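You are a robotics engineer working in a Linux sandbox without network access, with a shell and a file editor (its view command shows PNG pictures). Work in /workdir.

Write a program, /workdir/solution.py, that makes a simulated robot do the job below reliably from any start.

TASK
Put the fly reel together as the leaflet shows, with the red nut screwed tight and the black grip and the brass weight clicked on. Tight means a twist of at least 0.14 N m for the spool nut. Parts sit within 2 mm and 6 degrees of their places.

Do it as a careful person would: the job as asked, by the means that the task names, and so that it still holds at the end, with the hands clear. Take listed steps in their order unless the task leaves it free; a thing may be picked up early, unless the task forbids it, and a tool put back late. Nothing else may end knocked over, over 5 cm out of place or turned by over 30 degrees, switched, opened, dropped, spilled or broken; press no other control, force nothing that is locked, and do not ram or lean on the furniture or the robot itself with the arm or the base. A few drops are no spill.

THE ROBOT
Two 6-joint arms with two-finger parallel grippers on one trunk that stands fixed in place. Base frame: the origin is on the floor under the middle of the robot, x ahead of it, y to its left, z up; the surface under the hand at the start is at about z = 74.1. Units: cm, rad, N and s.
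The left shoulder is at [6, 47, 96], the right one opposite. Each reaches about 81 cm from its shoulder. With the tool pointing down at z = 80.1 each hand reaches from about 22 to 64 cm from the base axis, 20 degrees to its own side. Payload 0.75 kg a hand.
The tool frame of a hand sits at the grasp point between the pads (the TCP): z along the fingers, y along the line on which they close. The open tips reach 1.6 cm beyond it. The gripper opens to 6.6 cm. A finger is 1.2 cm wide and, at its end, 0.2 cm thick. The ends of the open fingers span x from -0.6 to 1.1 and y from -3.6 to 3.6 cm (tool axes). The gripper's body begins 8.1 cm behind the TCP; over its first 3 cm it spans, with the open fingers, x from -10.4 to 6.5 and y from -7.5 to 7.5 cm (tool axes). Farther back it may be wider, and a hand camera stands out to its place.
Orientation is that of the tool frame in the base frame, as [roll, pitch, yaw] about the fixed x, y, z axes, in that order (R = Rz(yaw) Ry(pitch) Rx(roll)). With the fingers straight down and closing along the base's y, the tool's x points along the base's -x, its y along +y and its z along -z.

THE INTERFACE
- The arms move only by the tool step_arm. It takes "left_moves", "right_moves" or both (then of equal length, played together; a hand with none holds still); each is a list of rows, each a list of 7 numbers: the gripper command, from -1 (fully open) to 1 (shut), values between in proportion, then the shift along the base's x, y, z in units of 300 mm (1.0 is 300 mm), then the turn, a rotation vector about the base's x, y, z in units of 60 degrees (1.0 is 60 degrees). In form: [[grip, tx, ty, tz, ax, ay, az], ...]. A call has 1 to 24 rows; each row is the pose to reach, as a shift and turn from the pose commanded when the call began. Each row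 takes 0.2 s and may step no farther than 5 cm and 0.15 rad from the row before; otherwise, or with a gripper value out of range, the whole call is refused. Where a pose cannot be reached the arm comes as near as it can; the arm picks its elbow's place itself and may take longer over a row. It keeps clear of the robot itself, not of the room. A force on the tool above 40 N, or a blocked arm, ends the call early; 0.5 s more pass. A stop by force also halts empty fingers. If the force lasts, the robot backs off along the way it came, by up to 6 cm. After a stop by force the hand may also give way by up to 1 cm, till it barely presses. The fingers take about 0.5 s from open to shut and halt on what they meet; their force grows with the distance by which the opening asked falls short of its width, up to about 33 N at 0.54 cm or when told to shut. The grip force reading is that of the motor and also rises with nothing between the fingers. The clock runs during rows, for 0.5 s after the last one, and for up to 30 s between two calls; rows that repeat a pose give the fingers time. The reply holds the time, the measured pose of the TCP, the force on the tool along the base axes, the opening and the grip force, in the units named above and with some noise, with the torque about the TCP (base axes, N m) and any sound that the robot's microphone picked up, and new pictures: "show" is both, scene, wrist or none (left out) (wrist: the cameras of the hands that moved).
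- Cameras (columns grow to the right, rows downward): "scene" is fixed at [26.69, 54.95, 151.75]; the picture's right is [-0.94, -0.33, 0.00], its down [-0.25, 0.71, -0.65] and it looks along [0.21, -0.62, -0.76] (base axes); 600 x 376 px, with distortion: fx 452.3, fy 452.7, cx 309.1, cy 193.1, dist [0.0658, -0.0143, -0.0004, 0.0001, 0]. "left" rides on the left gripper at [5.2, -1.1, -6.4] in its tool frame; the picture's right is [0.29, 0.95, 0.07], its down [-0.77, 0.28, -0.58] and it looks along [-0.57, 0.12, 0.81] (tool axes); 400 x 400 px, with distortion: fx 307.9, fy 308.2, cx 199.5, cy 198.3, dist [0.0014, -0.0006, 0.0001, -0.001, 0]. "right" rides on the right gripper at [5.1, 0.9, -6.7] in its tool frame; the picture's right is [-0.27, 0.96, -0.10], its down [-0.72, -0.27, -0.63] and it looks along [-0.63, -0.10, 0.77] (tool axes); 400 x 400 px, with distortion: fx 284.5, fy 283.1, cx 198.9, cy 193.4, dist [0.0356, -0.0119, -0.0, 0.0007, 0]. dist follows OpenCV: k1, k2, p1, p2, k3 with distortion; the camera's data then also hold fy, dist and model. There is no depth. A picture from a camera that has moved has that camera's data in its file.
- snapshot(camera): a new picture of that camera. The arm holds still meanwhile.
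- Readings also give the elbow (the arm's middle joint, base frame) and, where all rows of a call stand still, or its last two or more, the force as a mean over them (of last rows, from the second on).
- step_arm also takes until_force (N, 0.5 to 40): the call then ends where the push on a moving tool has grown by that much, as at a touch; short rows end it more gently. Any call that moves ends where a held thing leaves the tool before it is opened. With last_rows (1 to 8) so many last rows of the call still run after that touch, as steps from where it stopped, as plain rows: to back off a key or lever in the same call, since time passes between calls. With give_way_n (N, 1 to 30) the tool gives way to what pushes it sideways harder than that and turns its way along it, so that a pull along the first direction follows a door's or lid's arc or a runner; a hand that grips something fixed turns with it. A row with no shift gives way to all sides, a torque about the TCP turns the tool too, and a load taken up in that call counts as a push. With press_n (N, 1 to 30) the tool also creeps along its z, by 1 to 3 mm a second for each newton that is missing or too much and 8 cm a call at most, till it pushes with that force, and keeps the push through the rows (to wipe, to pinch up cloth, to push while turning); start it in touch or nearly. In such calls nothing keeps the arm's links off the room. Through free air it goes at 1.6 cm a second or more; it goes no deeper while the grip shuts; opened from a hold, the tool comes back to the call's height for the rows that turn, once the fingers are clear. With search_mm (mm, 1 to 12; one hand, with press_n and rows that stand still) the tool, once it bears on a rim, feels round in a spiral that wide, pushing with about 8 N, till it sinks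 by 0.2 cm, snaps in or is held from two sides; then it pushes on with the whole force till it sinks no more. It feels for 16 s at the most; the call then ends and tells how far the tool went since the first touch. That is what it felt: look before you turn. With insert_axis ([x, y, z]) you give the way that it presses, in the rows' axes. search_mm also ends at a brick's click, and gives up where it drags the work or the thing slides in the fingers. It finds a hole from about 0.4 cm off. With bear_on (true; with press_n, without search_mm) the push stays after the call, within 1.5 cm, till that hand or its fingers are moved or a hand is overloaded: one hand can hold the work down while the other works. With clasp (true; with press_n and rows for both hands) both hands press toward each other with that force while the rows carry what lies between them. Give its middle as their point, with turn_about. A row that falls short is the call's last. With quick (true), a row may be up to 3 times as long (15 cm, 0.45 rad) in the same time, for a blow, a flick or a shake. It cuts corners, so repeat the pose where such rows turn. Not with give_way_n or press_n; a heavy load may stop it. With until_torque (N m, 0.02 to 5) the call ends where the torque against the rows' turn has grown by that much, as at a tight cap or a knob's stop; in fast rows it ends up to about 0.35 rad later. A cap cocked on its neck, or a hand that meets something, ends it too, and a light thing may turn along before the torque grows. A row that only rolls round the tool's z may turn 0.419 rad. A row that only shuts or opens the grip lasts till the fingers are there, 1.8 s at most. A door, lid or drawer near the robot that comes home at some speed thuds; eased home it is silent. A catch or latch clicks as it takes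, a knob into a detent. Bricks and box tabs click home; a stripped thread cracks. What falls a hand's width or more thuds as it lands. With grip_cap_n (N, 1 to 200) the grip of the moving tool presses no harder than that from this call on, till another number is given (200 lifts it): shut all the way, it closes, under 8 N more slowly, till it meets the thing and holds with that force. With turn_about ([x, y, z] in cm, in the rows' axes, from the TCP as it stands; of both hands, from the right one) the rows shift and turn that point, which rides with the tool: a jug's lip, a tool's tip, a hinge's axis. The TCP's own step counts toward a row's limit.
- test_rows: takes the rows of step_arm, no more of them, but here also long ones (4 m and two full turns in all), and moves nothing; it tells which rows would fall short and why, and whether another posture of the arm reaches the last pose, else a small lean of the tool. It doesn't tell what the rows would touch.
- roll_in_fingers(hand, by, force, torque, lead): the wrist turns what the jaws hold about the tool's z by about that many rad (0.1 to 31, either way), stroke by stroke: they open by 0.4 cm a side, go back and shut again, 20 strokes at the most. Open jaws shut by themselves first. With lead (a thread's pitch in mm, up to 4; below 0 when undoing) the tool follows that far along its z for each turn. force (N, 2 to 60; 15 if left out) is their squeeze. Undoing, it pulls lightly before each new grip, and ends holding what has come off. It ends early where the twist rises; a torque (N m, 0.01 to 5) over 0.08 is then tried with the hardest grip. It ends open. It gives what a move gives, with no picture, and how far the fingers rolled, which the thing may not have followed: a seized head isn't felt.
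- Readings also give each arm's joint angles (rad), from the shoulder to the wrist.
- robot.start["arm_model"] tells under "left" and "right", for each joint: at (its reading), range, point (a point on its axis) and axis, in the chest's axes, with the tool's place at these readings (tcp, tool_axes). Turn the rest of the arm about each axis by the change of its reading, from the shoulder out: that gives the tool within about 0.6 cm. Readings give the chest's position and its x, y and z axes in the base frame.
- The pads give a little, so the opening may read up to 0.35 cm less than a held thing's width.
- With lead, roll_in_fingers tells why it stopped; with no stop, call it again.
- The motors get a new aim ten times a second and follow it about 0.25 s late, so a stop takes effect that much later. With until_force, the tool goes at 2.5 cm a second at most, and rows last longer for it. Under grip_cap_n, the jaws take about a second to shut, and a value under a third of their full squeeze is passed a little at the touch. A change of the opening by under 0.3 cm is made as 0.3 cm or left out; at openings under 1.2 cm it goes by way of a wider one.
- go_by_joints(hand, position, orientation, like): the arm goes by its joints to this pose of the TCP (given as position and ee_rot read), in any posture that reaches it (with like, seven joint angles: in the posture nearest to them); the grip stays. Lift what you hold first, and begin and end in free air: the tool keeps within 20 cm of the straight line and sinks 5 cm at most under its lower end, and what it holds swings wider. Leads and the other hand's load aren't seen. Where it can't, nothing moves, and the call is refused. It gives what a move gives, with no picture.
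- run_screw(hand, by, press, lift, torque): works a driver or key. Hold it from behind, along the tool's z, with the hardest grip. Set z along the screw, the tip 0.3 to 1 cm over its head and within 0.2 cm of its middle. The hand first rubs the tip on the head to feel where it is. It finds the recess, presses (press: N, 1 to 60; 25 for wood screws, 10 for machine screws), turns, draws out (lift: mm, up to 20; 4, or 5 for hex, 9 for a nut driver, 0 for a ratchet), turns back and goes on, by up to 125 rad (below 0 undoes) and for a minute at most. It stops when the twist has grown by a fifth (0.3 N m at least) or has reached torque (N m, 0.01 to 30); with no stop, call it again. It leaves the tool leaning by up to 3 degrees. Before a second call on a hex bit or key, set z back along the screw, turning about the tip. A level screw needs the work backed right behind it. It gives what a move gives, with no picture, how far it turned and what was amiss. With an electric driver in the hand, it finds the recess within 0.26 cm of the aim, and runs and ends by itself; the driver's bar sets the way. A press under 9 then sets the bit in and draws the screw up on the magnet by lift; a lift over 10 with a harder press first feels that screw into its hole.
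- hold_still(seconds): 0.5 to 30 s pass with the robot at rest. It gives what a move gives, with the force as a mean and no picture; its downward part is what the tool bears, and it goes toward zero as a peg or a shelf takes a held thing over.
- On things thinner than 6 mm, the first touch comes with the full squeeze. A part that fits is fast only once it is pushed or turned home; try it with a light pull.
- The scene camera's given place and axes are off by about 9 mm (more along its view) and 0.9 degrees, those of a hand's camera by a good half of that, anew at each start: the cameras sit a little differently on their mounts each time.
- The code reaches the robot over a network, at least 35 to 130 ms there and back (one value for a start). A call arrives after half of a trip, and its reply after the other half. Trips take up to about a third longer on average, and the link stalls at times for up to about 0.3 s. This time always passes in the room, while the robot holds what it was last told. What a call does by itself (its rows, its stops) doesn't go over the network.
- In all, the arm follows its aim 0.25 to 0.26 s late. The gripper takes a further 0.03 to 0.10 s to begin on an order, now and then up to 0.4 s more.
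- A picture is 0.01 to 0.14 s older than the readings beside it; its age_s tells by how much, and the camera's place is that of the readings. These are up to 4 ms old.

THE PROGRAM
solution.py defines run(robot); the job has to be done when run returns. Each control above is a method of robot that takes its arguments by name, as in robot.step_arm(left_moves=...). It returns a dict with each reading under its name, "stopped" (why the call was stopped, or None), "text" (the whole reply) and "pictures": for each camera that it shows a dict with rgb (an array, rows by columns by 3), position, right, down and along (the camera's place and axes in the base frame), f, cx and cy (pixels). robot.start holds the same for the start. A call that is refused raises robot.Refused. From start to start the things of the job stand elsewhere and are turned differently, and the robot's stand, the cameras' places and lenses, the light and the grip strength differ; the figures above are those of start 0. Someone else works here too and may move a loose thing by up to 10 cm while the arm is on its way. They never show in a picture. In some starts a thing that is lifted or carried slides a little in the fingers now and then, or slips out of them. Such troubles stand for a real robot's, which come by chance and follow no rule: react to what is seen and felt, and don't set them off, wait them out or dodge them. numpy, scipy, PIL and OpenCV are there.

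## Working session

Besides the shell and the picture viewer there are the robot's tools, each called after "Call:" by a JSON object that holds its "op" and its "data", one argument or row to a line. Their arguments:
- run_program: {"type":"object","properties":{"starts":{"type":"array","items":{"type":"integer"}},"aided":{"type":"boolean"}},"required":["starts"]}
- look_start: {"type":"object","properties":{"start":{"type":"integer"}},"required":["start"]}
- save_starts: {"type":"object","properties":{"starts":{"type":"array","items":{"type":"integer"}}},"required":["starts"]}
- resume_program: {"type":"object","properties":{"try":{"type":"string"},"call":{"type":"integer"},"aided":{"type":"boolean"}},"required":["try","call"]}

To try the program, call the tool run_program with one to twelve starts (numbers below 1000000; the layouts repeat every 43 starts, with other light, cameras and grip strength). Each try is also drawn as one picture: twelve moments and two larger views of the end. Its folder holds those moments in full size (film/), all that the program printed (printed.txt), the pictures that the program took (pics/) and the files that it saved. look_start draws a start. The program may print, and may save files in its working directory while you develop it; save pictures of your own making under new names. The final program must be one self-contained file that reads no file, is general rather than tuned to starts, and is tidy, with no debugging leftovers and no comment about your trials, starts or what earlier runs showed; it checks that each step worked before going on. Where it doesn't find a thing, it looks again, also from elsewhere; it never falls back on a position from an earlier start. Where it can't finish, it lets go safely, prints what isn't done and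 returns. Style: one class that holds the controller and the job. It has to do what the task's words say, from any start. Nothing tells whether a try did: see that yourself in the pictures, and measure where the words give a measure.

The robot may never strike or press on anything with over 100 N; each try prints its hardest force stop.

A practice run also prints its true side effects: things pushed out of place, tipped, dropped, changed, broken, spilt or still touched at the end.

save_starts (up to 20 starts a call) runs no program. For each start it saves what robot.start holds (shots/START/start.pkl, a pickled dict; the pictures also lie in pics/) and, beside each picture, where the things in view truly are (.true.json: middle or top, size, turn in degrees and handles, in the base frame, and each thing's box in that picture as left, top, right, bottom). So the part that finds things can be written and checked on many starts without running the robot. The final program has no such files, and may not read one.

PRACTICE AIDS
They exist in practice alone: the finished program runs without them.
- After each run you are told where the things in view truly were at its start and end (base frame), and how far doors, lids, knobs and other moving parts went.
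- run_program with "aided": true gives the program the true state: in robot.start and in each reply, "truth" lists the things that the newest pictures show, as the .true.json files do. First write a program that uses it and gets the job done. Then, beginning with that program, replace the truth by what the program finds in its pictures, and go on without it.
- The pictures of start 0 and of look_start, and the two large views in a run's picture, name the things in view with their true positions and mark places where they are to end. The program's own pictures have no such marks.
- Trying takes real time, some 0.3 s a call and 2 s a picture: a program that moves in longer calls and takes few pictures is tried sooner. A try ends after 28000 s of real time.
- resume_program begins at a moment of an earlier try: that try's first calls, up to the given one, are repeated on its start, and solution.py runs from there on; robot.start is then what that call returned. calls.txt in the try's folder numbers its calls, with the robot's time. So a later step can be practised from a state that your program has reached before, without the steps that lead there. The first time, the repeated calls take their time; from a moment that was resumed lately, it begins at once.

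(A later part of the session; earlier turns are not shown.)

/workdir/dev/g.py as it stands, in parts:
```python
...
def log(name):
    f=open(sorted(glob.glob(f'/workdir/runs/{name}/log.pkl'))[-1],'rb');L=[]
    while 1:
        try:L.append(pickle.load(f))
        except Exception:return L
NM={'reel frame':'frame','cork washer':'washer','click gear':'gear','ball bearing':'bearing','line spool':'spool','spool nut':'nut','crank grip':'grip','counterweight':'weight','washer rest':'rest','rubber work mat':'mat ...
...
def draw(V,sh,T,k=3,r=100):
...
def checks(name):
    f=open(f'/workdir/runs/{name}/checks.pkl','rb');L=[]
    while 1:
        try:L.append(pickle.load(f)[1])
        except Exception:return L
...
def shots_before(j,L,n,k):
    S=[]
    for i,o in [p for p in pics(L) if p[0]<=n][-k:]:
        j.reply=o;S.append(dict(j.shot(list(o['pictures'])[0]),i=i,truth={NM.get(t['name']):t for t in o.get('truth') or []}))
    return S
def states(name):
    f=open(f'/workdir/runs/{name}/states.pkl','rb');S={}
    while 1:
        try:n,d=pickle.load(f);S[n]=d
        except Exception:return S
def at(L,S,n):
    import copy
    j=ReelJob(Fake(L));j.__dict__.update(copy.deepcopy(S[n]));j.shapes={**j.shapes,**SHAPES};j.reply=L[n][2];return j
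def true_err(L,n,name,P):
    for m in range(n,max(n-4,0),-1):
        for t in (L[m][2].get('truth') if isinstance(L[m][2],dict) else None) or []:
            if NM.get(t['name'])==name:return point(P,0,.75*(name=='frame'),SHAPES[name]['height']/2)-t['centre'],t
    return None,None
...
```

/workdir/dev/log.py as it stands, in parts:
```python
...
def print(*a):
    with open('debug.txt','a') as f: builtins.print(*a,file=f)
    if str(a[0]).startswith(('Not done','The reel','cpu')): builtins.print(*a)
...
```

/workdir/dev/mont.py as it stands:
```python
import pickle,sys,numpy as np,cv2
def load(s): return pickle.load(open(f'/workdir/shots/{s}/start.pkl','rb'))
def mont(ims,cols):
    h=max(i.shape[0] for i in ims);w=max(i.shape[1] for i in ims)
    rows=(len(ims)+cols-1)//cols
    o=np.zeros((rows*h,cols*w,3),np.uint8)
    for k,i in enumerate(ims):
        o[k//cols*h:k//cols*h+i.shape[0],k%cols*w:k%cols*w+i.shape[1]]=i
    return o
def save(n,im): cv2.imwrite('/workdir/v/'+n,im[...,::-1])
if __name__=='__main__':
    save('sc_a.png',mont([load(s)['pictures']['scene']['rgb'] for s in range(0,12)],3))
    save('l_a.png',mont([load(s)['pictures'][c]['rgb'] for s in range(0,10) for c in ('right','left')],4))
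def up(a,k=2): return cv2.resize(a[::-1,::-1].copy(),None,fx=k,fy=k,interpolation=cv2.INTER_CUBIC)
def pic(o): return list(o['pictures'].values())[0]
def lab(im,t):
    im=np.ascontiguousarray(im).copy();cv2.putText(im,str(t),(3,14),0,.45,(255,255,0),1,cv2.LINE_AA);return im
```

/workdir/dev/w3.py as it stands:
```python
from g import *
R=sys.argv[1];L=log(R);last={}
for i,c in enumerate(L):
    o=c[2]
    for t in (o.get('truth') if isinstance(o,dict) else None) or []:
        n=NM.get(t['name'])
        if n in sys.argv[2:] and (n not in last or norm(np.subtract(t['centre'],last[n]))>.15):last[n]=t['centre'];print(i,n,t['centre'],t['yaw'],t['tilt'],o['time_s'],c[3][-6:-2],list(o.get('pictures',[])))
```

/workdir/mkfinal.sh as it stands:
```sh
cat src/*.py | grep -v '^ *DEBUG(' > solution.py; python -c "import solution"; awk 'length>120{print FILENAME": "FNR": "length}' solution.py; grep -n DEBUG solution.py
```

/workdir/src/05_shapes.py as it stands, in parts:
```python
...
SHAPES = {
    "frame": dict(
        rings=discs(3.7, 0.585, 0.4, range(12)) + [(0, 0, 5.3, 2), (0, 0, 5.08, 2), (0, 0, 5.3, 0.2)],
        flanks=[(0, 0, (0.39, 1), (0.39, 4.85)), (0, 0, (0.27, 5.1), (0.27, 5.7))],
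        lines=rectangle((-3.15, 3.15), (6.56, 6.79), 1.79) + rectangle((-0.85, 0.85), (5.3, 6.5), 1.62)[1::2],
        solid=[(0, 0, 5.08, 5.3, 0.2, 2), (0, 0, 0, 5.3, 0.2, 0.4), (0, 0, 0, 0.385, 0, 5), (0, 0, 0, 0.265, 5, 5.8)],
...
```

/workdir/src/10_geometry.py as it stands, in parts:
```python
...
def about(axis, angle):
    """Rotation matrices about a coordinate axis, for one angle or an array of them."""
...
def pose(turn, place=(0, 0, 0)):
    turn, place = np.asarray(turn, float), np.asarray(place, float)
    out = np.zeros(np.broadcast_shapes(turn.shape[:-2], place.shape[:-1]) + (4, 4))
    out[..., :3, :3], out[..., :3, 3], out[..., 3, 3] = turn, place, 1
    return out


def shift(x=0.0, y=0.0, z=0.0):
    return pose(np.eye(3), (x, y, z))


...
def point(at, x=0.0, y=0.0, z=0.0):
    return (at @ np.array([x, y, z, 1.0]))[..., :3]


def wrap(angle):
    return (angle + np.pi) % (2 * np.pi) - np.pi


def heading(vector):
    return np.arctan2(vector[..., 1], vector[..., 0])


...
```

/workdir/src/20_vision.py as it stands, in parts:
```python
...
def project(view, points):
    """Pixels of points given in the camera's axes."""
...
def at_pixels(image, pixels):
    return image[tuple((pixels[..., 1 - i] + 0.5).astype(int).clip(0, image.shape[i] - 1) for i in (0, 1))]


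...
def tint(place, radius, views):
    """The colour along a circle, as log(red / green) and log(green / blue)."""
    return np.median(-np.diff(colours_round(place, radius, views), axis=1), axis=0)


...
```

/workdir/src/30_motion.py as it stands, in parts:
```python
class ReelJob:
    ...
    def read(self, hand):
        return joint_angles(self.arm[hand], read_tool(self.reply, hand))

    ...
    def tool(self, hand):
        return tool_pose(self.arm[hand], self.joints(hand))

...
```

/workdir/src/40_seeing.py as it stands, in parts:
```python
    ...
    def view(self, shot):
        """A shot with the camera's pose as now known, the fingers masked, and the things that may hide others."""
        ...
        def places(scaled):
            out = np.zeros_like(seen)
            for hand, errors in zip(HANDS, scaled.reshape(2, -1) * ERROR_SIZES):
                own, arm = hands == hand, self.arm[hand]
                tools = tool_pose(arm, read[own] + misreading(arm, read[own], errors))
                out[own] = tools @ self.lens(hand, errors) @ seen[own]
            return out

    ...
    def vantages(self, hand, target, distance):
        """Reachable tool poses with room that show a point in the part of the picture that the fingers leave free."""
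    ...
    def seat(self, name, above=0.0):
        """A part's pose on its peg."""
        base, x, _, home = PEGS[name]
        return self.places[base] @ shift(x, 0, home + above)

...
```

Call:
{"op": "run_program", "data": {
  "starts": [2035,877,2033,2036,2039,2040,2041,2044,2047,2049],
  "aided": true
}}

```text
start 2035: the program ran to its end; ended at 1199 s after 575 calls; force stops 0; side effects: none; picture: runs/044_start2035/film.png
truly, at the start (base frame, cm): reel frame middle [45.8, 1.5, 76.3], turned -97.0 degrees; cork washer middle [40.1, 17.9, 75.1], turned -106.0 degrees; click gear middle [46.6, 18.9, 75.1], turned -84.0 degrees; ball bearing middle [63.6, -1.5, 73.7], turned 175.0 degrees; line spool middle [45.5, -17.1, 75.5], turned -166.0 degrees; spool nut middle [42.8, -33.2, 73.8], turned -41.0 degrees; crank grip middle [30.8, -20.0, 74.2], turned 89.0 degrees; counterweight middle [34.3, -17.2, 74.0], turned 35.0 degrees; washer rest middle [46.9, 18.7, 74.1], turned 97.0 degrees; rubber work mat middle [44.5, 1.6, 73.2], turned -97.0 degrees
truly, at the end (base frame, cm): reel frame middle [38.5, 5.7, 76.3], turned -93.0 degrees; line spool middle [37.7, 5.7, 76.8], turned -93.0 degrees; spool nut middle [37.7, 5.7, 79.1], turned -36.0 degrees; crank grip middle [37.5, 2.2, 78.5], turned 173.0 degrees; counterweight middle [37.9, 9.4, 77.7], turned 38.0 degrees; washer rest middle [46.9, 18.7, 74.1], turned 97.0 degrees
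The reel is put together.
cpu 129 calls 575

start 877: the program ran to its end; ended at 1447 s after 720 calls; force stops 0; side effects: none; picture: runs/044_start877/film.png
truly, at the start (base frame, cm): reel frame middle [51.9, -0.3, 77.3], turned -79.0 degrees; cork washer middle [54.4, 19.9, 76.0], turned 87.0 degrees; click gear middle [48.6, 16.9, 76.1], turned 115.0 degrees; ball bearing middle [60.6, 3.2, 74.9], turned 140.0 degrees; line spool middle [58.9, -14.3, 76.4], turned -79.0 degrees; spool nut middle [63.5, -1.0, 75.0], turned 113.0 degrees; crank grip middle [36.3, -2.2, 74.9], turned -110.0 degrees; counterweight middle [63.7, -19.3, 74.9], turned -99.0 degrees; washer rest middle [48.6, 16.9, 75.1], turned -65.0 degrees; rubber work mat middle [50.7, -0.6, 74.2], turned -79.0 degrees
truly, at the end (base frame, cm): reel frame middle [48.0, -23.9, 77.3], turned -112.0 degrees; cork washer middle [47.3, -23.7, 74.9], turned -16.0 degrees; click gear middle [47.2, -23.6, 75.4], turned -5.0 degrees; ball bearing middle [47.3, -23.6, 76.2], turned 82.0 degrees; line spool middle [47.2, -23.6, 77.8], turned -113.0 degrees; spool nut middle [47.3, -23.6, 80.1], turned -42.0 degrees; crank grip middle [45.8, -26.9, 79.6], turned -160.0 degrees; counterweight middle [48.6, -20.3, 78.7], turned -88.0 degrees; washer rest middle [48.6, 16.9, 75.1], turned -65.0 degrees
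The reel is put together.
cpu 142 calls 720

start 2033: the program ran to its end; ended at 551 s after 210 calls; force stops 0; side effects: none; picture: runs/044_start2033/film.png
truly, at the start (base frame, cm): reel frame middle [44.9, -16.5, 76.5], turned -78.0 degrees; cork washer middle [33.1, 3.8, 75.3], turned -115.0 degrees; click gear middle [39.7, 4.2, 75.4], turned 81.0 degrees; ball bearing middle [44.5, 17.1, 73.9], turned 71.0 degrees; line spool middle [54.9, -33.5, 75.7], turned 88.0 degrees; spool nut middle [35.1, -16.9, 74.3], turned 147.0 degrees; crank grip middle [31.2, -13.5, 74.5], turned 1.0 degrees; counterweight middle [46.7, -42.0, 74.2], turned -178.0 degrees; washer rest middle [39.7, 4.2, 74.4], turned 92.0 degrees; rubber work mat middle [43.7, -16.8, 73.5], turned -78.0 degrees; fly reel leaflet middle [76.4, -11.8, 86.6], turned -81.0 degrees
truly, at the end (base frame, cm): reel frame middle [46.2, -22.3, 76.5], turned -91.0 degrees; cork washer middle [33.1, 3.8, 75.3], turned -115.0 degrees; click gear middle [39.7, 4.2, 75.4], turned 81.0 degrees; ball bearing middle [44.5, 17.1, 73.9], turned 71.0 degrees; line spool middle [54.9, -33.5, 75.7], turned 88.0 degrees; spool nut middle [35.1, -16.9, 74.3], turned 147.0 degrees; crank grip middle [31.2, -13.7, 74.5], turned -65.0 degrees; counterweight middle [46.7, -42.0, 74.2], turned -178.0 degrees; rubber work mat middle [43.7, -16.8, 73.5], turned -78.0 degrees
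Not done: washer, gear, bearing, spool, nut, grip, weight
cpu 79 calls 210

start 2036: the program ran to its end; ended at 1261 s after 594 calls; force stops 0; side effects: none; picture: runs/044_start2036/film.png
truly, at the start (base frame, cm): reel frame middle [44.5, -0.6, 76.8], turned -94.0 degrees; cork washer middle [52.9, 18.2, 75.6], turned -79.0 degrees; click gear middle [45.8, 18.9, 75.6], turned 87.0 degrees; ball bearing middle [36.6, -10.3, 74.5], turned 97.0 degrees; line spool middle [40.3, -26.6, 76.0], turned 77.0 degrees; spool nut middle [54.2, 0.4, 74.6], turned 29.0 degrees; crank grip middle [32.8, -15.8, 74.7], turned -172.0 degrees; counterweight middle [52.6, -22.2, 74.5], turned -173.0 degrees; rubber work mat middle [43.3, -0.5, 73.7], turned -94.0 degrees; washer rest middle [46.1, 18.9, 74.6], turned -96.0 degrees
truly, at the end (base frame, cm): reel frame middle [37.4, 4.4, 76.8], turned -97.0 degrees; line spool middle [36.7, 4.5, 77.3], turned -97.0 degrees; spool nut middle [36.6, 4.5, 79.6], turned -100.0 degrees; crank grip middle [36.3, 0.9, 79.0], turned -146.0 degrees; counterweight middle [37.1, 8.1, 78.2], turned 144.0 degrees; washer rest middle [46.1, 18.9, 74.6], turned -96.0 degrees
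The reel is put together.
cpu 144 calls 594

start 2039: the program ran to its end; ended at 1167 s after 580 calls; force stops 0; side effects: none; picture: runs/044_start2039/film.png
truly, at the start (base frame, cm): reel frame middle [42.9, -13.1, 76.8], turned -92.0 degrees; cork washer middle [36.3, 4.8, 75.6], turned -102.0 degrees; click gear middle [42.4, 3.7, 75.6], turned -91.0 degrees; ball bearing middle [49.6, 11.4, 74.5], turned -83.0 degrees; line spool middle [46.8, -36.6, 76.0], turned -15.0 degrees; spool nut middle [29.9, -26.6, 74.6], turned -20.0 degrees; crank grip middle [36.5, -20.7, 74.7], turned 158.0 degrees; counterweight middle [29.9, -11.5, 74.5], turned -166.0 degrees; washer rest middle [42.4, 3.7, 74.6], turned 82.0 degrees; rubber work mat middle [41.7, -13.1, 73.7], turned -92.0 degrees; fly reel leaflet middle [74.2, -23.7, 86.9], turned -111.0 degrees
truly, at the end (base frame, cm): reel frame middle [39.7, -9.1, 76.8], turned -104.0 degrees; cork washer middle [39.0, -8.9, 74.5], turned -114.0 degrees; click gear middle [39.0, -8.9, 74.9], turned -137.0 degrees; ball bearing middle [39.0, -9.0, 75.8], turned -94.0 degrees; line spool middle [39.0, -9.0, 77.3], turned -103.0 degrees; spool nut middle [39.0, -8.9, 79.6], turned 39.0 degrees; crank grip middle [38.2, -12.5, 79.0], turned -60.0 degrees; counterweight middle [39.8, -5.5, 78.3], turned 30.0 degrees; rubber work mat middle [41.7, -13.1, 73.7], turned -92.0 degrees; fly reel leaflet middle [74.2, -23.7, 86.9], turned -111.0 degrees
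The reel is put together.
cpu 130 calls 580

start 2040: the program ran to its end; ended at 1904 s after 811 calls; force stops 0; side effects: none; picture: runs/044_start2040/film.png
truly, at the start (base frame, cm): reel frame middle [43.0, 3.6, 76.7], turned -82.0 degrees; cork washer middle [45.9, 23.5, 75.5], turned 86.0 degrees; click gear middle [39.4, 24.1, 75.5], turned -100.0 degrees; ball bearing middle [41.2, 18.0, 74.4], turned -6.0 degrees; line spool middle [37.1, -25.1, 75.9], turned -100.0 degrees; spool nut middle [52.8, 5.3, 74.5], turned -126.0 degrees; crank grip middle [31.4, -8.9, 74.6], turned -140.0 degrees; counterweight middle [41.8, -11.4, 74.4], turned -95.0 degrees; rubber work mat middle [41.7, 3.4, 73.6], turned -82.0 degrees; washer rest middle [39.4, 24.1, 74.5], turned -95.0 degrees; fly reel leaflet middle [76.0, 12.6, 86.8], turned -98.0 degrees
truly, at the end (base frame, cm): reel frame middle [35.1, 4.1, 76.7], turned -98.0 degrees; line spool middle [34.3, 4.3, 77.3], turned -124.0 degrees; spool nut middle [34.3, 4.2, 79.5], turned 145.0 degrees; crank grip middle [32.3, 1.3, 79.0], turned -15.0 degrees; counterweight middle [36.4, 7.3, 78.3], turned 0.0 degrees; washer rest middle [39.5, 24.1, 74.5], turned -95.0 degrees
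Not done: weight
cpu 316 calls 811

start 2041: the program ran to its end; ended at 1176 s after 612 calls; force stops 0; side effects: none; picture: runs/044_start2041/film.png
truly, at the start (base frame, cm): reel frame middle [42.6, -4.7, 77.2], turned -92.0 degrees; cork washer middle [36.9, 13.9, 75.9], turned -104.0 degrees; click gear middle [44.2, 12.9, 76.0], turned -94.0 degrees; ball bearing middle [50.6, 6.2, 74.8], turned 2.0 degrees; line spool middle [46.6, -26.7, 76.3], turned -13.0 degrees; spool nut middle [38.3, -28.6, 74.9], turned 96.0 degrees; crank grip middle [29.2, -30.9, 75.0], turned -68.0 degrees; counterweight middle [57.7, -7.0, 74.5], turned 110.0 degrees; rubber work mat middle [41.4, -4.7, 74.1], turned -92.0 degrees; washer rest middle [43.9, 13.0, 75.0], turned 85.0 degrees; fly reel leaflet middle [71.8, -4.1, 87.2], turned -91.0 degrees
truly, at the end (base frame, cm): reel frame middle [36.7, -3.8, 77.2], turned -107.0 degrees; cork washer middle [36.0, -3.7, 74.8], turned -155.0 degrees; click gear middle [36.0, -3.6, 75.3], turned -109.0 degrees; ball bearing middle [36.0, -3.6, 76.1], turned 10.0 degrees; line spool middle [36.1, -3.6, 77.7], turned -107.0 degrees; spool nut middle [36.0, -3.6, 80.0], turned -105.0 degrees; crank grip middle [35.1, -7.0, 79.4], turned 27.0 degrees; counterweight middle [37.1, -0.1, 78.6], turned -97.0 degrees; washer rest middle [43.9, 13.0, 75.0], turned 85.0 degrees
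The reel is put together.
cpu 111 calls 612

start 2044: the program ran to its end; ended at 1086 s after 544 calls; force stops 0; side effects: none; picture: runs/044_start2044/film.png
truly, at the start (base frame, cm): reel frame middle [40.1, -12.9, 77.5], turned -100.0 degrees; cork washer middle [48.0, 2.1, 76.3], turned 81.0 degrees; click gear middle [42.0, 4.1, 76.4], turned -128.0 degrees; ball bearing middle [45.5, 11.3, 75.2], turned 166.0 degrees; line spool middle [38.0, -39.8, 76.7], turned -24.0 degrees; spool nut middle [27.7, -16.0, 75.3], turned 160.0 degrees; crank grip middle [25.7, -25.2, 75.5], turned 96.0 degrees; counterweight middle [26.4, -36.4, 75.2], turned -8.0 degrees; washer rest middle [42.0, 4.6, 75.4], turned -112.0 degrees; rubber work mat middle [38.9, -12.6, 74.5], turned -100.0 degrees; fly reel leaflet middle [65.3, -26.3, 87.6], turned -92.0 degrees
truly, at the end (base frame, cm): reel frame middle [33.6, -6.3, 77.5], turned -122.0 degrees; ball bearing middle [33.0, -5.9, 76.5], turned -165.0 degrees; line spool middle [33.0, -5.9, 78.1], turned -122.0 degrees; spool nut middle [33.0, -5.9, 80.4], turned -55.0 degrees; crank grip middle [31.1, -9.0, 79.8], turned 121.0 degrees; counterweight middle [34.9, -2.9, 79.0], turned 9.0 degrees; fly reel leaflet middle [65.3, -26.3, 87.6], turned -92.0 degrees; rubber work mat middle [38.9, -12.6, 74.5], turned -100.0 degrees; washer rest middle [42.0, 4.6, 75.4], turned -112.0 degrees
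The reel is put together.
cpu 121 calls 544

start 2047: the program ran to its end; ended at 1122 s after 545 calls; force stops 0; side effects: none; picture: runs/044_start2047/film.png
truly, at the start (base frame, cm): reel frame middle [40.2, -9.2, 77.6], turned -89.0 degrees; cork washer middle [46.4, 5.7, 76.4], turned -138.0 degrees; click gear middle [40.5, 7.7, 76.5], turned 71.0 degrees; ball bearing middle [55.3, -9.7, 75.0], turned -140.0 degrees; line spool middle [45.0, -26.1, 76.8], turned 144.0 degrees; spool nut middle [27.2, -8.5, 75.4], turned 104.0 degrees; crank grip middle [30.5, 1.9, 75.5], turned 76.0 degrees; counterweight middle [34.5, -24.3, 75.3], turned 47.0 degrees; washer rest middle [40.3, 8.0, 75.5], turned -107.0 degrees; rubber work mat middle [38.9, -9.2, 74.6], turned -89.0 degrees; fly reel leaflet middle [72.4, -12.1, 87.7], turned -86.0 degrees
truly, at the end (base frame, cm): reel frame middle [40.6, -9.4, 77.6], turned -92.0 degrees; line spool middle [39.8, -9.4, 78.2], turned -91.0 degrees; spool nut middle [39.9, -9.3, 80.5], turned -171.0 degrees; crank grip middle [39.7, -12.9, 79.9], turned -128.0 degrees; counterweight middle [39.9, -5.8, 79.1], turned 109.0 degrees; rubber work mat middle [38.9, -9.2, 74.6], turned -89.0 degrees; washer rest middle [40.3, 8.0, 75.5], turned -107.0 degrees
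The reel is put together.
cpu 141 calls 545

start 2049: the program ran to its end; ended at 1180 s after 581 calls; force stops 0; side effects: none; picture: runs/044_start2049/film.png
truly, at the start (base frame, cm): reel frame middle [41.4, -3.0, 78.0], turned -85.0 degrees; cork washer middle [32.1, 15.9, 76.8], turned 105.0 degrees; click gear middle [38.7, 15.8, 76.8], turned 101.0 degrees; ball bearing middle [45.5, 16.6, 76.3], turned -141.0 degrees; line spool middle [48.2, -18.2, 77.2], turned -82.0 degrees; spool nut middle [54.7, -19.9, 75.8], turned 83.0 degrees; crank grip middle [32.1, -16.8, 75.9], turned -14.0 degrees; counterweight middle [38.4, -16.9, 75.7], turned -43.0 degrees; washer rest middle [38.8, 15.5, 75.8], turned 87.0 degrees; rubber work mat middle [40.1, -3.1, 74.9], turned -85.0 degrees; fly reel leaflet middle [65.9, 16.4, 88.1], turned -92.0 degrees
truly, at the end (base frame, cm): reel frame middle [33.7, -2.1, 78.0], turned -89.0 degrees; ball bearing middle [32.9, -2.2, 77.0], turned -96.0 degrees; line spool middle [32.9, -2.1, 78.6], turned -89.0 degrees; spool nut middle [32.9, -2.1, 80.8], turned 169.0 degrees; crank grip middle [33.0, -5.7, 80.3], turned -14.0 degrees; counterweight middle [32.9, 1.5, 79.5], turned -26.0 degrees; washer rest middle [38.8, 15.5, 75.8], turned 87.0 degrees; fly reel leaflet middle [65.9, 16.4, 88.1], turned -92.0 degrees
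The reel is put together.
cpu 159 calls 581
```

```bash
cd /workdir && sh mkfinal.sh; sed -n '/survey/,$p' runs/044_start2033/debug.txt | grep -v lower | cut -c1-170 | head -24; grep Setback runs/044_start2033/debug.txt | uniq -c; echo; sed -n '/===== weight/,$p' runs/044_start2040/debug.txt | grep -v -E "lower|leaflet| mat | rest " | cut -c1-170 | head -48;  grep Setback runs/044_start2040/debug.txt | uniq -c
```

```text
      6 Setback: the left hand has no place to look from.

527 ===== weight t 1135.00 cpu 145.70
530 locate weight 0.81 | TRUE weight [ 0.06  0.35 -0.14] tilt 1/0
530 plan weight inf left [ 41.67 -11.24  75.66] [-0.01 -0.01 -1.  ] [36.56  7.64 79.99] [ 0.  0. -1.]
530 move weight 3.77 right [ 41.57 -11.05  75.66] [ 0.41  0.   -0.91] [29.92 13.79 75.68] [ 0.21  0.37 -0.9 ]
531 track weight 0.88 [0.8] [-0.03 -0.04 -0.  ] | TRUE weight [ 0.03  0.32 -0.14] tilt 1/0
532 track weight 0.89 [0.79 1.  ] [-0.02  0.03 -0.  ] | TRUE weight [ 0.01  0.34 -0.14] tilt 1/0
533 track weight 0.90 [1. 1.] [-0.    0.01 -0.  ] | TRUE weight [ 0.01  0.35 -0.14] tilt 1/0
535 pick [0.05 0.03 0.03]
536 grasp weight 1.29 28.40
538 inspect weight [0.92 0.82 0.01 0.48] [0.05 0.   0.02] [-0.24 -0.07  0.11] | TRUE weight [-0.1   0.23 -0.1 ] tilt 1/0
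550 locate weight 0.79 | TRUE weight [-0.23  0.15 -0.12] tilt 1/0
550 plan weight 1.72 left [30.27 14.18 75.68] [-0.01 -0.   -1.  ] [36.58  7.61 79.99] [ 0.  0. -1.]
553 track weight 0.84 [1.] [ 0.04 -0.01  0.  ] | TRUE weight [-0.19  0.15 -0.12] tilt 1/0
554 track weight 0.84 [1. 1.] [ 0.01 -0.    0.  ] | TRUE weight [-0.18  0.14 -0.12] tilt 1/0
555 track weight 0.82 [1. 1.] [0.01 0.01 0.  ] | TRUE weight [-0.17  0.15 -0.12] tilt 1/0
555 pick [0.03 0.05 0.07]
556 grasp weight 1.32 29.40
558 inspect weight [0.62 0.52 0.1  0.19] [ 0.01 -0.    0.  ] [-0.09 -0.02  0.  ] | TRUE weight [-0.06  0.24 -0.14] tilt 1/0
558 track spool 0.87 [0.43] [ 0.01 -0.04  0.  ] | TRUE spool [ 0.03  0.16 -0.21] tilt 1/1 dyaw 0
559 inspect weight [0.56 0.47 0.19 0.12] [ 0. -0.  0.] [-0.06 -0.02  0.  ] | TRUE weight [-0.12  0.18 -0.19] tilt 1/2
559 track spool 0.88 [0.36] [-0.06  0.01 -0.02] | TRUE spool [-0.03  0.16 -0.23] tilt 1/1 dyaw 0
565 press 7.00 [-0.3   0.26  0.06] [ 0.3 -1.2  3.5]
566 press 7.00 [-0.13  0.13 -0.08] [-9.3 12.1 10.1]
567 press 11.00 [-0.04  0.1  -0.12] [ 1.6 -4.3 14.7]
568 press 15.00 [-0.1   0.13 -0.32] [ 5.1 -6.3 16.8]
569 press 19.00 [-0.18  0.2  -0.69] [ 1.1 -0.9 17.3]
570 press 19.00 [-0.18  0.21 -0.71] [-5.8  8.2 20.5]
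576 track spool 0.83 [0.71 0.55 0.66] [-0.05  0.05  0.03] | TRUE spool [-0.08  0.21 -0.2 ] tilt 1/1 dyaw 1
576 gauge weight 0.25 [-0.06  0.2   0.23] [ 2.6  -0.39] [0.18 0.44 0.36] | TRUE weight [-0.09  0.24 -0.26] tilt 3/27
Setback: the weight is not on its peg.
580 track spool 0.83 [0.87 0.84] [0.03 0.   0.01] | TRUE spool [-0.05  0.21 -0.2 ] tilt 1/1 dyaw 1
583 track spool 0.86 [0.8  0.83 0.81] [-0.    0.01  0.02] | TRUE spool [-0.05  0.22 -0.18] tilt 1/1 dyaw 1
583 gauge weight 0.22 [-0.03 -0.02 -0.42] [0.69 0.36] [0.58 0.36 0.1 ] | TRUE weight [-0.29  0.34 -0.92] tilt 1/27
603 weight [[0.29, 0.29, 47.82, 21.34, 73.95, 0.01], [0.28, 0.28, 30.31, 22.71, 74.16, 0.01], [0.25, 0.31, 48.28, 26.06, 73.67, 0.01]]
603 weight [[0.29, 0.29, 47.82, 21.34, 73.95, 0.01], [0.28, 0.28, 30.31, 22.71, 74.16, 0.01], [0.25, 0.31, 48.28, 26.06, 73.67, 0.01]]
603 | TRUE weight [11.42 14.04 -4.55] tilt 89/27
608 locate weight 0.14 | TRUE weight [11.56 14.   -4.99] tilt 89/27
627 weight [[0.27, 0.29, 30.63, 27.47, 73.68, 1.0], [0.25, 0.31, 48.29, 26.09, 73.79, 0.01], [0.29, 0.26, 30.29, 22.74, 74.22, 0.01]]
627 weight [[0.27, 0.29, 30.63, 27.47, 73.68, 1.0], [0.25, 0.31, 48.29, 26.09, 73.79, 0.01], [0.29, 0.26, 30.29, 22.74, 74.22, 0.01]]
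627 | TRUE weight [-5.77 20.17 -4.82] tilt 0/27
630 locate weight 0.20 | TRUE weight [-5.73 19.97 -4.42] tilt 0/27
634 weight [[0.39, 0.3, 31.59, 5.97, 78.01, 1.0], [0.39, 0.24, 31.39, 3.3, 77.9, 1.0], [0.4, 0.19, 31.53, 6.09, 77.8, 1.0]]
634 | TRUE weight [-4.81 -1.33 -0.49] tilt 0/27
636 locate weight 0.30 | TRUE weight [-3.61 -0.26 -1.31] tilt 0/27
Setback: the weight is nowhere to be seen.
640 track spool 0.83 [0.87 0.77] [ 0.01  0.03 -0.04] | TRUE spool [-0.04  0.25 -0.22] tilt 1/1 dyaw 1
643 track spool 0.84 [0.83 0.76 0.65] [-0.02 -0.03  0.02] | TRUE spool [-0.07  0.22 -0.2 ] tilt 1/1 dyaw 1
643 gauge weight 0.34 [-0.04 -0.03 -0.49] [0.77 1.43] [0.31 0.31 0.49] | TRUE weight [-0.31  0.36 -1.  ] tilt 2/27
      1 Setback: the left arm stopped (stopped in row 5 (left hand): the held thing left the tool; the commanded pose is now the measured one).
      1 Setback: the grip is not on its peg.
      1 Setback: the weight is not on its peg.
      2 Setback: the weight is nowhere to be seen.
      1 Setback: the weight is not where it was.
      1 Setback: something keeps the fingers from the weight.
      1 Setback: the weight is nowhere to be seen.
```

```bash
cd /workdir && head -22 runs/044_start2033/debug.txt | cut -c1-130; grep -E "^56[0-4] " runs/044_start2040/debug.txt | cut -c1-120; cd dev; python w3.py 044_start2040 weight spool | awk '$1>=557 && $1<=580' | cut -c1-130; sed -n '/===== grip/,/===== weight/p' ../runs/044_start2040/debug.txt | grep -B24 "not on its peg" | cut -c1-150
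cat > u6.py <<'EOF'
from g import *
L=log('044_start2040');S=states('044_start2040');ims=[]
for n in [k for k in S if 558<=k<=583][:8]:
    j=at(L,S,n);V=[j.view(s) for s in shots_before(j,L,n,1)]
    ims+=draw(V,SHAPES['weight'],j.seat('weight',.3) if not j.held else j.tool('left')@j.held['left'][1],2,110)
save('s.png',mont(ims,4))
EOF
python u6.py
```

```text
22 frame right 0 0.74 0.76 0.96 [-1.2  -0.29 -1.  ]
22 frame right 0 0.73 0.93 2.16 [ 0.2  -0.97  0.26]
22 frame right 0 0.80 1.00 0.27 [0.11 0.06 0.02]
22 frame right 0 0.83 1.00 0.32 [ 0.05 -0.02 -0.01]
23 frame right 0 0.84 0.95 0.62 [ 0.04  0.07 -0.02]
25 frame right 0 0.85 0.69 141.56 [ 1.25 -5.55 -0.07]
27 frame not seen 0.26 1.00
29 frame right 1 0.81 0.96 0.37 [-0.12  0.12  0.  ]
31 frame right 1 0.73 0.94 0.66 [ 0.04 -0.03  0.03]
33 frame right 1 0.74 0.95 0.68 [0.06 0.04 0.03]
34 frame right 1 0.78 0.96 0.61 [-0.02  0.01  0.  ]
36 frame right 1 0.71 0.87 0.69 [-0.03  0.   -0.06]
Setback: the left hand has no place to look from.
58 frame right 0 0.79 0.79 0.64 [-0.04  0.04 -0.03]
58 frame right 0 0.63 0.70 2.15 [-1.17 -2.35  0.23]
58 frame right 0 0.78 0.99 0.46 [-0.03  0.13  0.04]
58 frame right 0 0.79 1.00 0.30 [ 0.03 -0.02  0.04]
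59 frame right 0 0.87 0.95 1.57 [ 0.12  0.11 -0.1 ]
60 frame not seen 0.40 0.98
62 frame right 0 0.80 0.95 0.05 [ 0.03 -0.01  0.03]
64 frame right 0 0.76 0.93 0.93 [ 0.02  0.03 -0.01]
66 frame right 0 0.80 0.95 0.57 [-0.08  0.05  0.02]
561 lower 0.81 [-0.04 -0.09  0.1 ] [ 1.7 -3.   3.9]
562 lower 0.54 [-0.1  -0.01 -0.08] [-4.2  5.2  3.5]
563 lower 0.27 [-0.05 -0.06  0.16] [-2.3  2.3  3.2]
564 lower 0.00 [ 0.07 -0.11  0.31] [ 1.8 -2.3  5.2]
557 weight [30.2, 13.8, 78.4] -35.0 0 1205.8 ['put_on', 'fetch', 'pick', 'line'] []
558 weight [36.3, 7.1, 81.9] -5.0 0 1207.7 ['fit', 'put_on', 'fetch', 'travel'] ['left']
559 weight [36.5, 7.3, 79.7] -5.0 2 1209.4 ['put_on', 'thread', 'line_up', 'line'] ['left']
560 weight [36.4, 7.1, 79.5] -5.0 2 1210.5 ['put_on', 'thread', 'line_up', 'line'] []
561 weight [36.4, 7.1, 79.3] -5.0 2 1211.5 ['put_on', 'thread', 'lower', 'line'] []
562 weight [36.3, 7.2, 78.8] -5.0 2 1212.7 ['put_on', 'thread', 'lower', 'line'] []
564 weight [36.5, 7.1, 78.7] -5.0 2 1215.0 ['put_on', 'thread', 'lower', 'line'] []
565 weight [36.1, 7.5, 78.3] -5.0 2 1216.0 ['fit', 'put_on', 'press', 'line'] []
566 weight [36.3, 7.4, 78.2] -5.0 2 1217.0 ['fit', 'put_on', 'press', 'line'] []
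572 weight [36.7, 7.0, 78.2] 13.0 3 1223.1 ['attempt', 'fit', 'put_on', 'release'] []
573 weight [36.4, 7.3, 78.5] 15.0 27 1225.0 ['fit', 'put_on', 'withdraw', 'line'] []
494 locate grip 0.49 | TRUE grip [-0.08  0.31 -0.21] tilt 1/0
494 plan grip 0.83 left [45.02 11.14 76.82] [ 0.01 -0.01 -1.  ] [32.31  1.16 81.19] [ 0. -0. -1.]
495 track grip 0.63 [1.] [ 0.01 -0.06  0.  ] | TRUE grip [-0.06  0.26 -0.21] tilt 1/0
496 track grip 0.62 [1. 1.] [-0.08  0.02 -0.  ] | TRUE grip [-0.14  0.28 -0.21] tilt 0/0
497 track grip 0.66 [1. 1.] [ 0.   -0.01  0.  ] | TRUE grip [-0.14  0.27 -0.21] tilt 1/0
498 pick [ 0.01 -0.02 -0.09]
499 grasp grip 1.62 28.80
501 inspect grip [ 0.72  0.59  0.14  0.39 -0.02  0.46 -0.04 -0.13] [-0.12  0.04 -0.09] [ 0.22 -0.24 -0.  ] | TRUE grip [-0.02  0.2  -0.29] tilt 0/3
501 track spool 0.83 [0.5] [-0.05  0.01 -0.03] | TRUE spool [-0.12  0.28 -0.24] tilt 0/0 dyaw 0
502 inspect grip [ 0.54  0.44  0.15  0.2   0.06  0.01 -0.1  -0.16] [0.   0.02 0.  ] [ 0.22 -0.15  0.  ] | TRUE grip [ 0.04  0.18 -0.3 ] tilt 0/2
502 track spool 0.78 [0.45] [ 0.01 -0.    0.02] | TRUE spool [-0.11  0.28 -0.21] tilt 0/0 dyaw 0
504 lower 1.50 [0.01 0.   0.07] [-6.7 11.4  2.2]
505 lower 1.20 [ 0.02  0.   -0.1 ] [-3.8  5.7  3.4]
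506 lower 0.90 [0.02 0.01 0.04] [-1.3  3.4  3.3]
507 lower 0.60 [0.01 0.01 0.  ] [ 1.5 -2.6  3.3]
508 lower 0.30 [-0.02  0.03  0.02] [-4.3  6.5  3. ]
509 lower 0.00 [ 0.04 -0.   -0.03] [0.  1.2 4.7]
510 press 7.00 [-0.17  0.09 -0.11] [ 3.9 -8.2  8.7]
511 press 7.00 [-0.15  0.08 -0.13] [-7.6  9.3 11.2]
512 press 11.00 [-0.05 -0.02 -0.18] [ 1.9 -6.2 14.6]
   # 513 ['heard: snap']
513 press 15.00 [-0.05 -0.03 -0.29] [  4.4 -11.4  17.3]
519 track spool 0.86 [0.81 0.58 0.49] [ 0.11  0.04 -0.02] | TRUE spool [-0.    0.23 -0.23] tilt 1/1 dyaw -180
519 gauge grip -0.02 [ 0.01 -0.01 -0.04] [-1.59 -2.14] [ 0.11 -0.11  0.08] | TRUE grip [ 4.02  6.14 -0.15] tilt 3/1
Setback: the grip is not on its peg.
```

View /workdir/v/s.png

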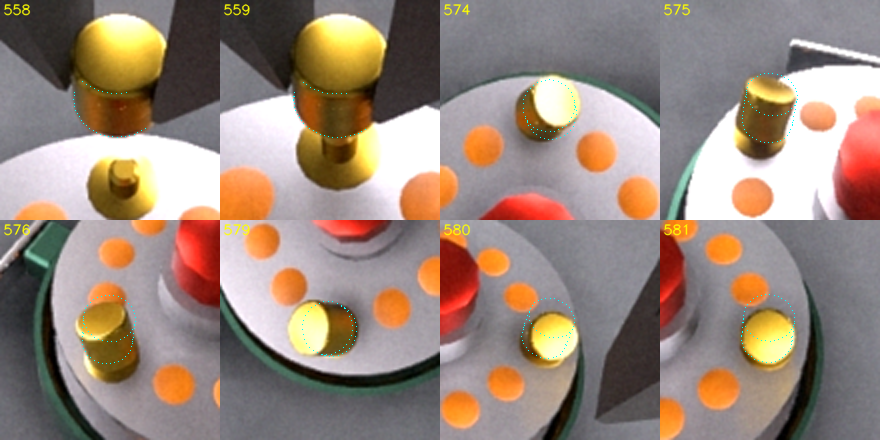

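```bash
cd /workdir/dev && cat > u5.py <<'EOF'
from g import *
L=log('044_start2040');S=states('044_start2040')
for n in range(564,575):
    c=L[n];o=c[2];T={NM.get(t['name']):t for t in o.get('truth') or []}
    print(n,c[3][-4:-2],o['left_position'],o['left_grip_width'],o['left_contact_force'],[(T[k]['centre'],T[k]['yaw']) for k in('weight','spool') if k in T])
ims=[]
for n in [k for k in S if k<=519][-3:]:
    j=at(L,S,n);V=[j.view(s) for s in shots_before(j,L,n,1)];P=j.places['spool']
    print([tint(P@shift(x,0,2.4),.5,V) for x in(-3.6,3.6)]);ims+=draw(V,SHAPES['spool'],P,1,240)
save('s.png',mont(ims,3))
L=log('044_start2033');S=states('044_start2033');j=at(L,S,36)
for y in(-16.5,-22.3,-28,-34):print(y,[len(j.vantages('left',np.array([45.4,y,73.5]),d)['q']) for d in range(22,44,3)])
EOF
python u5.py; grep -h "track spool.*dyaw -\?1[0-9][0-9]" ../runs/0[34]*/debug.txt | wc -l;  grep -h "track spool" ../runs/0[34]*/debug.txt | wc -l; grep -A1 "track spool.*dyaw -\?1[0-9][0-9]" ../runs/0[34]*/debug.txt | grep -v "^--" | sed 's/.*runs.//; s/.debug.txt//' | grep gauge | cut -c1-60,100-170 | head -20
```

```text
564 ['lower', 'line'] [36.62, 7.01, 80.23] 1.32 [1.8, -2.3, 5.2] [([36.5, 7.1, 78.7], -5.0), ([34.3, 4.3, 77.3], -127.0)]
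565 ['press', 'line'] [36.25, 7.38, 79.82] 1.32 [0.3, -1.2, 3.5] [([36.1, 7.5, 78.3], -5.0), ([34.3, 4.3, 77.3], -119.0)]
566 ['press', 'line'] [36.42, 7.25, 79.68] 1.32 [-9.3, 12.1, 10.1] [([36.3, 7.4, 78.2], -5.0), ([34.3, 4.3, 77.3], -121.0)]
567 ['press', 'line'] [36.51, 7.22, 79.64] 1.32 [1.6, -4.3, 14.7] [([36.3, 7.3, 78.1], -5.0), ([34.3, 4.3, 77.3], -123.0)]
568 ['press', 'line'] [36.45, 7.25, 79.44] 1.32 [5.1, -6.3, 16.8] [([36.3, 7.3, 78.1], -4.0), ([34.3, 4.3, 77.3], -122.0)]
569 ['press', 'line'] [36.38, 7.32, 79.07] 1.25 [1.1, -0.9, 17.3] [([36.2, 7.4, 78.1], 5.0), ([34.3, 4.3, 77.3], -121.0)]
570 ['press', 'line'] [36.37, 7.33, 79.05] 1.22 [-5.8, 8.2, 20.5] [([36.2, 7.4, 78.1], 11.0), ([34.3, 4.3, 77.3], -121.0)]
571 ['release', 'line'] [36.38, 7.33, 79.08] 1.22 [2.5, -2.8, 3.2] [([36.2, 7.4, 78.2], 11.0), ([34.3, 4.3, 77.3], -121.0)]
572 ['put_on', 'release'] [36.37, 7.33, 79.11] 2.51 [2.3, -2.4, -0.8] [([36.7, 7.0, 78.2], 13.0), ([34.3, 4.2, 77.3], -131.0)]
573 ['withdraw', 'line'] [36.32, 7.35, 85.16] 2.51 [-0.6, 1.1, -7.0] [([36.4, 7.3, 78.5], 15.0), ([34.3, 4.3, 77.3], -122.0)]
574 ['look_from', 'travel'] [36.27, 6.86, 87.88] 6.57 [-1.0, -0.4, -8.2] [([36.4, 7.3, 78.5], 15.0), ([34.3, 4.3, 77.3], -122.0)]
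[array([0.22, 0.77], dtype=float32), array([ 0.06, -0.05], dtype=float32)]
[array([ 0.07, -0.02], dtype=float32), array([ 0.06, -0.02], dtype=float32)]
[array([ 0.05, -0.06], dtype=float32), array([1.28, 0.26], dtype=float32)]
-16.5 [11, 12, 13, 16, 17, 19, 19, 17]
-22.3 [2, 4, 6, 8, 10, 10, 10, 10]
-28 [0, 0, 2, 3, 4, 5, 7, 8]
-34 [0, 0, 0, 0, 0, 2, 3, 3]
148
2146
030_start37-604 gauge weight 0.44 [-0.01 -0.03 -0.11] [ 0.77[-0.34 -0.03 -0.28] tilt 3/1
031_start25-766 gauge grip 0.07 [-0.02  0.02 -0.2 ] [-0.99  25 -0.46 78.42] tilt 1/85
031_start25-1082 gauge grip 0.06 [ 0.25  0.01 -0.15] [-0.32 [ 7.26 -0.73 78.45] tilt 0/85
031_start3-577 gauge grip 0.71 [-0.    0.01 -0.02] [-1.27 -09  0.02 -0.09] tilt 1/0
031_start3-662 gauge weight 0.67 [ 0.02 -0.04 -0.02] [0.33 0.33  0.04 -0.25] tilt 0/1
031_start34-593 gauge weight 0.05 [ 0.04  0.08 -0.12] [-0.8 [-9.84  4.04  3.51] tilt 1/0
031_start34-633 gauge weight 0.58 [0.02 0.02 0.12] [2.27 0.4   0.6  -0.31] tilt 2/0
031_start39-669 gauge weight 0.66 [ 0.04 -0.02  0.03] [0.39 0.21  0.3  -0.05] tilt 1/1
031_start39-699 gauge weight 0.66 [ 0.04 -0.04  0.11] [3.45 0.12  0.37 -0.03] tilt 4/1
033_start11-741 gauge weight 0.65 [ 0.04 -0.03 -0.08] [-0.02[ 0.43  0.15 -0.08] tilt 1/1
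033_start27-561 gauge grip 0.21 [0.02 0.   0.01] [-0.1   2.614.99 74.16] tilt 3/85
033_start27-747 gauge grip 0.05 [ 0.04  0.06 -0.12] [-0.57  61 14.9  74.1 ] tilt 1/85
033_start37-766 gauge weight 0.51 [ 0.03 -0.04  0.02] [4.88 0.29  0.09 -0.28] tilt 5/1
033_start6-611 gauge weight 0.51 [ 0.03  0.02 -0.06] [ 0.34  0.19 -0.49 -0.16] tilt 0/1
033_start9-701 gauge weight 0.63 [ 0.01 -0.07 -0.02] [2.14 1.58 -0.43 -0.35] tilt 3/1
033_start9-719 gauge weight 0.71 [ 0.01 -0.04 -0.08] [0.45 0.52 -0.39 -0.28] tilt 1/1
034_start13-587 gauge weight 0.64 [ 0.04 -0.04 -0.05] [5.11 0.02  0.37 -0.09] tilt 6/1
034_start15-640 gauge weight 0.66 [ 0.01  0.02 -0.07] [-1.96[ 0.09 -0.36 -0.14] tilt 2/1
034_start16-777 gauge weight 0.56 [ 0.03 -0.04 -0.08] [1.25 0.03 -0.16 -0.08] tilt 2/1
034_start2-863 gauge weight 0.63 [ 0.   -0.04 -0.06] [1.24 1.56 -0.32  0.06] tilt 2/1
```

View /workdir/v/s.png

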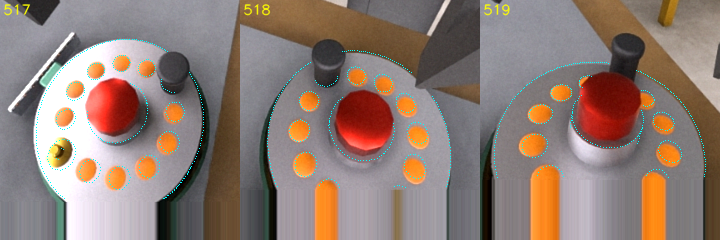

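```bash
cd /workdir/dev && cat > u7.py <<'EOF'
import re,glob,numpy as np
np.set_printoptions(precision=2,suppress=True,linewidth=200)
for name,nxt in(('grip','weight'),('weight','true_up')):
    A=[]
    for f in sorted(glob.glob('/workdir/runs/0[34]*/debug.txt')):
        s=open(f).read()
        if '===== '+name not in s:continue
        s=s.split('===== '+name)[1].split('=====')[0]
        for k,blk in enumerate(re.findall(r'((?:(?:\d+ press .*|   # .*)\n)+)',s)):
            P=[(float(a),float(b.split()[2])) for a,b in re.findall(r'press (\S+) \[(.*?)\]',blk)]
            if P:A.append(('inspect' in s[:s.index(blk)].split('gauge')[-1],'snap' in blk,np.array(P)))
    for held in 1,0:
        for snap in 1,0:
            B=[p for h,sn,p in A if h==held and sn==snap]
            if B:print(name,'held' if held else 'push','snap' if snap else 'none',len(B),'height before last',np.percentile([p[max(-2,-len(p)),1] for p in B],[0,10,50,90]),'last',np.percentile([p[-1,1] for p in B],[0,10,50,90]),'force',np.percentile([p[-1,0] for p in B],[10,50,90,100]))
EOF
python u7.py
cat > u8.py <<'EOF'
from g import *
import os
def new(place,views):
    foot = place @ shift(-3.6, 0, 2.4)
    T=[tint(foot, 0.5, [v]) for v in views if at_pixels(v["clear"], project(v, point(inv(v["camera"]) @ foot)))]
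    return max((y for r,y in T if r<0.5),default=0.3)
out=[];G=[]
for d in sorted(glob.glob('/workdir/runs/0[34][345]*/log.pkl')+glob.glob('/workdir/runs/04[12]*/log.pkl')):
    R=d.split('/')[-2];L=log(R);S=states(R)
    for c in checks(R):
        n=c['n']
        if c['name']!='spool' or list(c['what'])!=['track'] or n not in S:continue
        st=L[n][3];k=3 if 'gauge' in st or 'find_foot' in st else 2 if 'find_reel' in st else 1 if 'tighten' in st or 'caught' in st else 0
        t=true_err(L,n,'spool',c['place'])[1]
        if not k or t is None:continue
        P=c['place'];e=abs(wrap(heading(P[:,0])-np.radians(t['yaw'])))
        if .3<e<2.8:print('odd',R,n,e);continue
        if e>1:P=P@pose(about(2,np.pi))
        j=at(L,S,n);V=[j.view(s) for s in shots_before(j,L,n,k)];Q=P@pose(about(2,np.pi))
        out.append((R,n,k,tint(P@shift(-3.6,0,2.4),.5,V)[1]-tint(Q@shift(-3.6,0,2.4),.5,V)[1],new(P,V),new(Q,V)))
A=np.array([o[3:] for o in out]);print(len(A),'old',np.sort(A[:,0])[:12],'new',np.sort(A[:,1]-A[:,2])[:12],'brass',np.percentile(A[:,1],[0,1,5,50]),'steel',np.percentile(A[:,2],[50,95,99,100]))
for o in sorted(out,key=lambda o:o[4]-o[5])[:6]:print(o[:3],np.array(o[3:]))
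EOF
time python u8.py
```

```text
grip held snap 71 height before last [-0.33 -0.24 -0.15 -0.04] last [-0.42 -0.38 -0.28 -0.16] force [11. 15. 19. 19.]
grip held none 1 height before last [-0.34 -0.34 -0.34 -0.34] last [-0.37 -0.37 -0.37 -0.37] force [19. 19. 19. 19.]
grip push snap 1 height before last [-0.2 -0.2 -0.2 -0.2] last [-0.24 -0.24 -0.24 -0.24] force [23. 23. 23. 23.]
weight held snap 38 height before last [-0.43 -0.24 -0.15 -0.03] last [-0.57 -0.45 -0.28 -0.16] force [11. 15. 19. 19.]
weight held none 33 height before last [-0.69 -0.67 -0.57 -0.22] last [-1.24 -1.01 -0.64 -0.28] force [11. 19. 19. 19.]
weight push snap 31 height before last [-0.28 -0.25 -0.19 -0.14] last [-0.35 -0.33 -0.26 -0.22] force [15. 23. 23. 31.]
weight push none 2 height before last [-0.22 -0.22 -0.21 -0.2 ] last [-0.22 -0.22 -0.21 -0.2 ] force [31.4 33.  34.6 35. ]
1050 old [-0.16 -0.15 -0.02 -0.01 -0.    0.01  0.02  0.02  0.02  0.02  0.02  0.02] new [0. 0. 0. 0. 0. 0. 0. 0. 0. 0. 0. 0.] brass [0.3  0.3  0.3  0.92] steel [0.06 0.3  0.3  0.3 ]
('034_start20', 378, 1) [0.98 0.3  0.3 ]
('034_start20', 379, 1) [0.97 0.3  0.3 ]
('041_start870', 256, 1) [0.54 0.3  0.3 ]
('041_start870', 274, 1) [0.51 0.3  0.3 ]
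('041_start870', 291, 1) [0.47 0.3  0.3 ]
('041_start870', 308, 1) [0.5 0.3 0.3]
real	1m15.852s
user	1m10.815s
sys	0m4.105s
```

```bash
cd /workdir/dev && grep -l "not heard" ../runs/0[34]*/debug.txt; for f in $(grep -l "not heard" ../runs/0[34]*/debug.txt | head -2); do sed -n '/===== weight/,$p' $f | grep -E "press|Setback|snap" | cut -c1-50 | tr '\n' ';' | sed 's/press//g; s/  */ /g' | cut -c1-1100; echo; done
python - <<'EOF'
s=open('u8.py').read()
s=s.replace("else 1 if 'tighten' in st or 'caught' in st else 0","else 0")
open('u8.py','w').write(s)
EOF
python u8.py
```

```text
../runs/031_start39/debug.txt
../runs/044_start2041/debug.txt
Setback: test drop.;658 7.00 [ 0.02 -0.06 -0.11] [3. 2.6 9.6];659 11.00 [ 0.01 -0.04 -0.15] [ 0.2 -1. 14.;660 15.00 [-0.01 -0.02 -0.45] [-4.7 -6.7 14.;661 15.00 [-0.03 -0.03 -0.46] [-5. -8.1 16.;662 19.00 [-0.04 -0.03 -0.47] [ 1. 1.3 18.;678 7.00 [ 0.07 0.01 -0.13] [ 6.6 6.1 12.5;679 11.00 [-0.01 -0.04 -0.21] [ 8.6 10.5 16.;680 15.00 [-0.03 -0.07 -0.21] [-1.5 -1.4 17.;681 19.00 [-0.05 -0.09 -0.2 ] [ 6.6 7. 21.;682 23.00 [-0.08 -0.09 -0.19] [ -6.5 -10.7 ;683 27.00 [-0.09 -0.08 -0.2 ] [ 2.8 3.1 25.;684 31.00 [-0.08 -0.07 -0.22] [ 5.8 6.3 29.;685 35.00 [-0.09 -0.08 -0.22] [ 5.3 6.5 31.;Setback: the weight was not heard to click on.;708 7.00 [ 0.02 0.1 -0.12] [ 8.8 12.7 11.6;709 11.00 [-0.02 0.08 -0.11] [-4. -4.3 12.;710 15.00 [-0.04 0.07 -0.12] [ 8.8 11.6 17.;711 19.00 [-0.07 0.07 -0.13] [ 1.3 2.4 17.; # 712 ['heard: snap'];712 23.00 [-0.11 0.05 -0.2 ] [-0.2 0.6 20.;

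527 7.00 [-0.08 -0.06 -0.07] [1.9 0.3 7.2];528 7.00 [-0.06 -0.06 -0.11] [ -8.7 -10. 1;529 11.00 [ 0.03 -0.02 -0.13] [ 1.8 1.6 15.;530 15.00 [-0.02 -0.06 -0.3 ] [ 2.9 3. 17.;531 19.00 [-0.1 -0.15 -0.63] [-0.9 0.2 19.;532 19.00 [-0.12 -0.15 -0.67] [-4. -5.1 21.;546 7.00 [-0.01 0.09 -0.1 ] [ 2.9 5.9 10.5;547 11.00 [-0.08 0.06 -0.17] [ 7.3 10.8 15.;548 15.00 [-0.08 0.06 -0.17] [ 2.7 6.4 17.;549 19.00 [-0.1 0.06 -0.18] [-2.5 0.4 19.;550 23.00 [-0.14 0.01 -0.17] [-3.5 -2.6 20.;551 27.00 [-0.16 0.02 -0.2 ] [ 2.8 6.4 26.;552 31.00 [-0.16 0.01 -0.2 ] [ 0.4 3.7 29.;Setback: the weight was not heard to click on.;574 7.00 [ 0.05 0.07 -0.11] [ 7.3 10.1 11.9;575 11.00 [ 0.02 0.04 -0.12] [ 2.9 2.1 13.;576 15.00 [-0. 0.02 -0.13] [ 1.4 0.8 16.; # 577 ['heard: snap'];577 19.00 [-0.03 0.04 -0.21] [ 6.1 9.4 20.;

450 old [-0.02  0.05  0.05  0.12  0.12  0.15  0.18  0.21  0.21  0.21  0.22  0.31] new [0.25 0.25 0.39 0.42 0.44 0.48 0.51 0.53 0.58 0.59 0.59 0.6 ] brass [0.3  0.5  0.66 0.93] steel [0.02 0.15 0.19 0.3 ]
('042_start925', 504, 3) [0.12 0.3  0.05]
('041_start925', 493, 3) [0.21 0.3  0.05]
('043_start2025', 477, 3) [ 0.12  0.36 -0.04]
('041_start873', 505, 3) [0.53 0.48 0.06]
('033_start9', 653, 3) [0.68 0.53 0.09]
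('035_start446', 620, 3) [ 0.56  0.43 -0.05]
```

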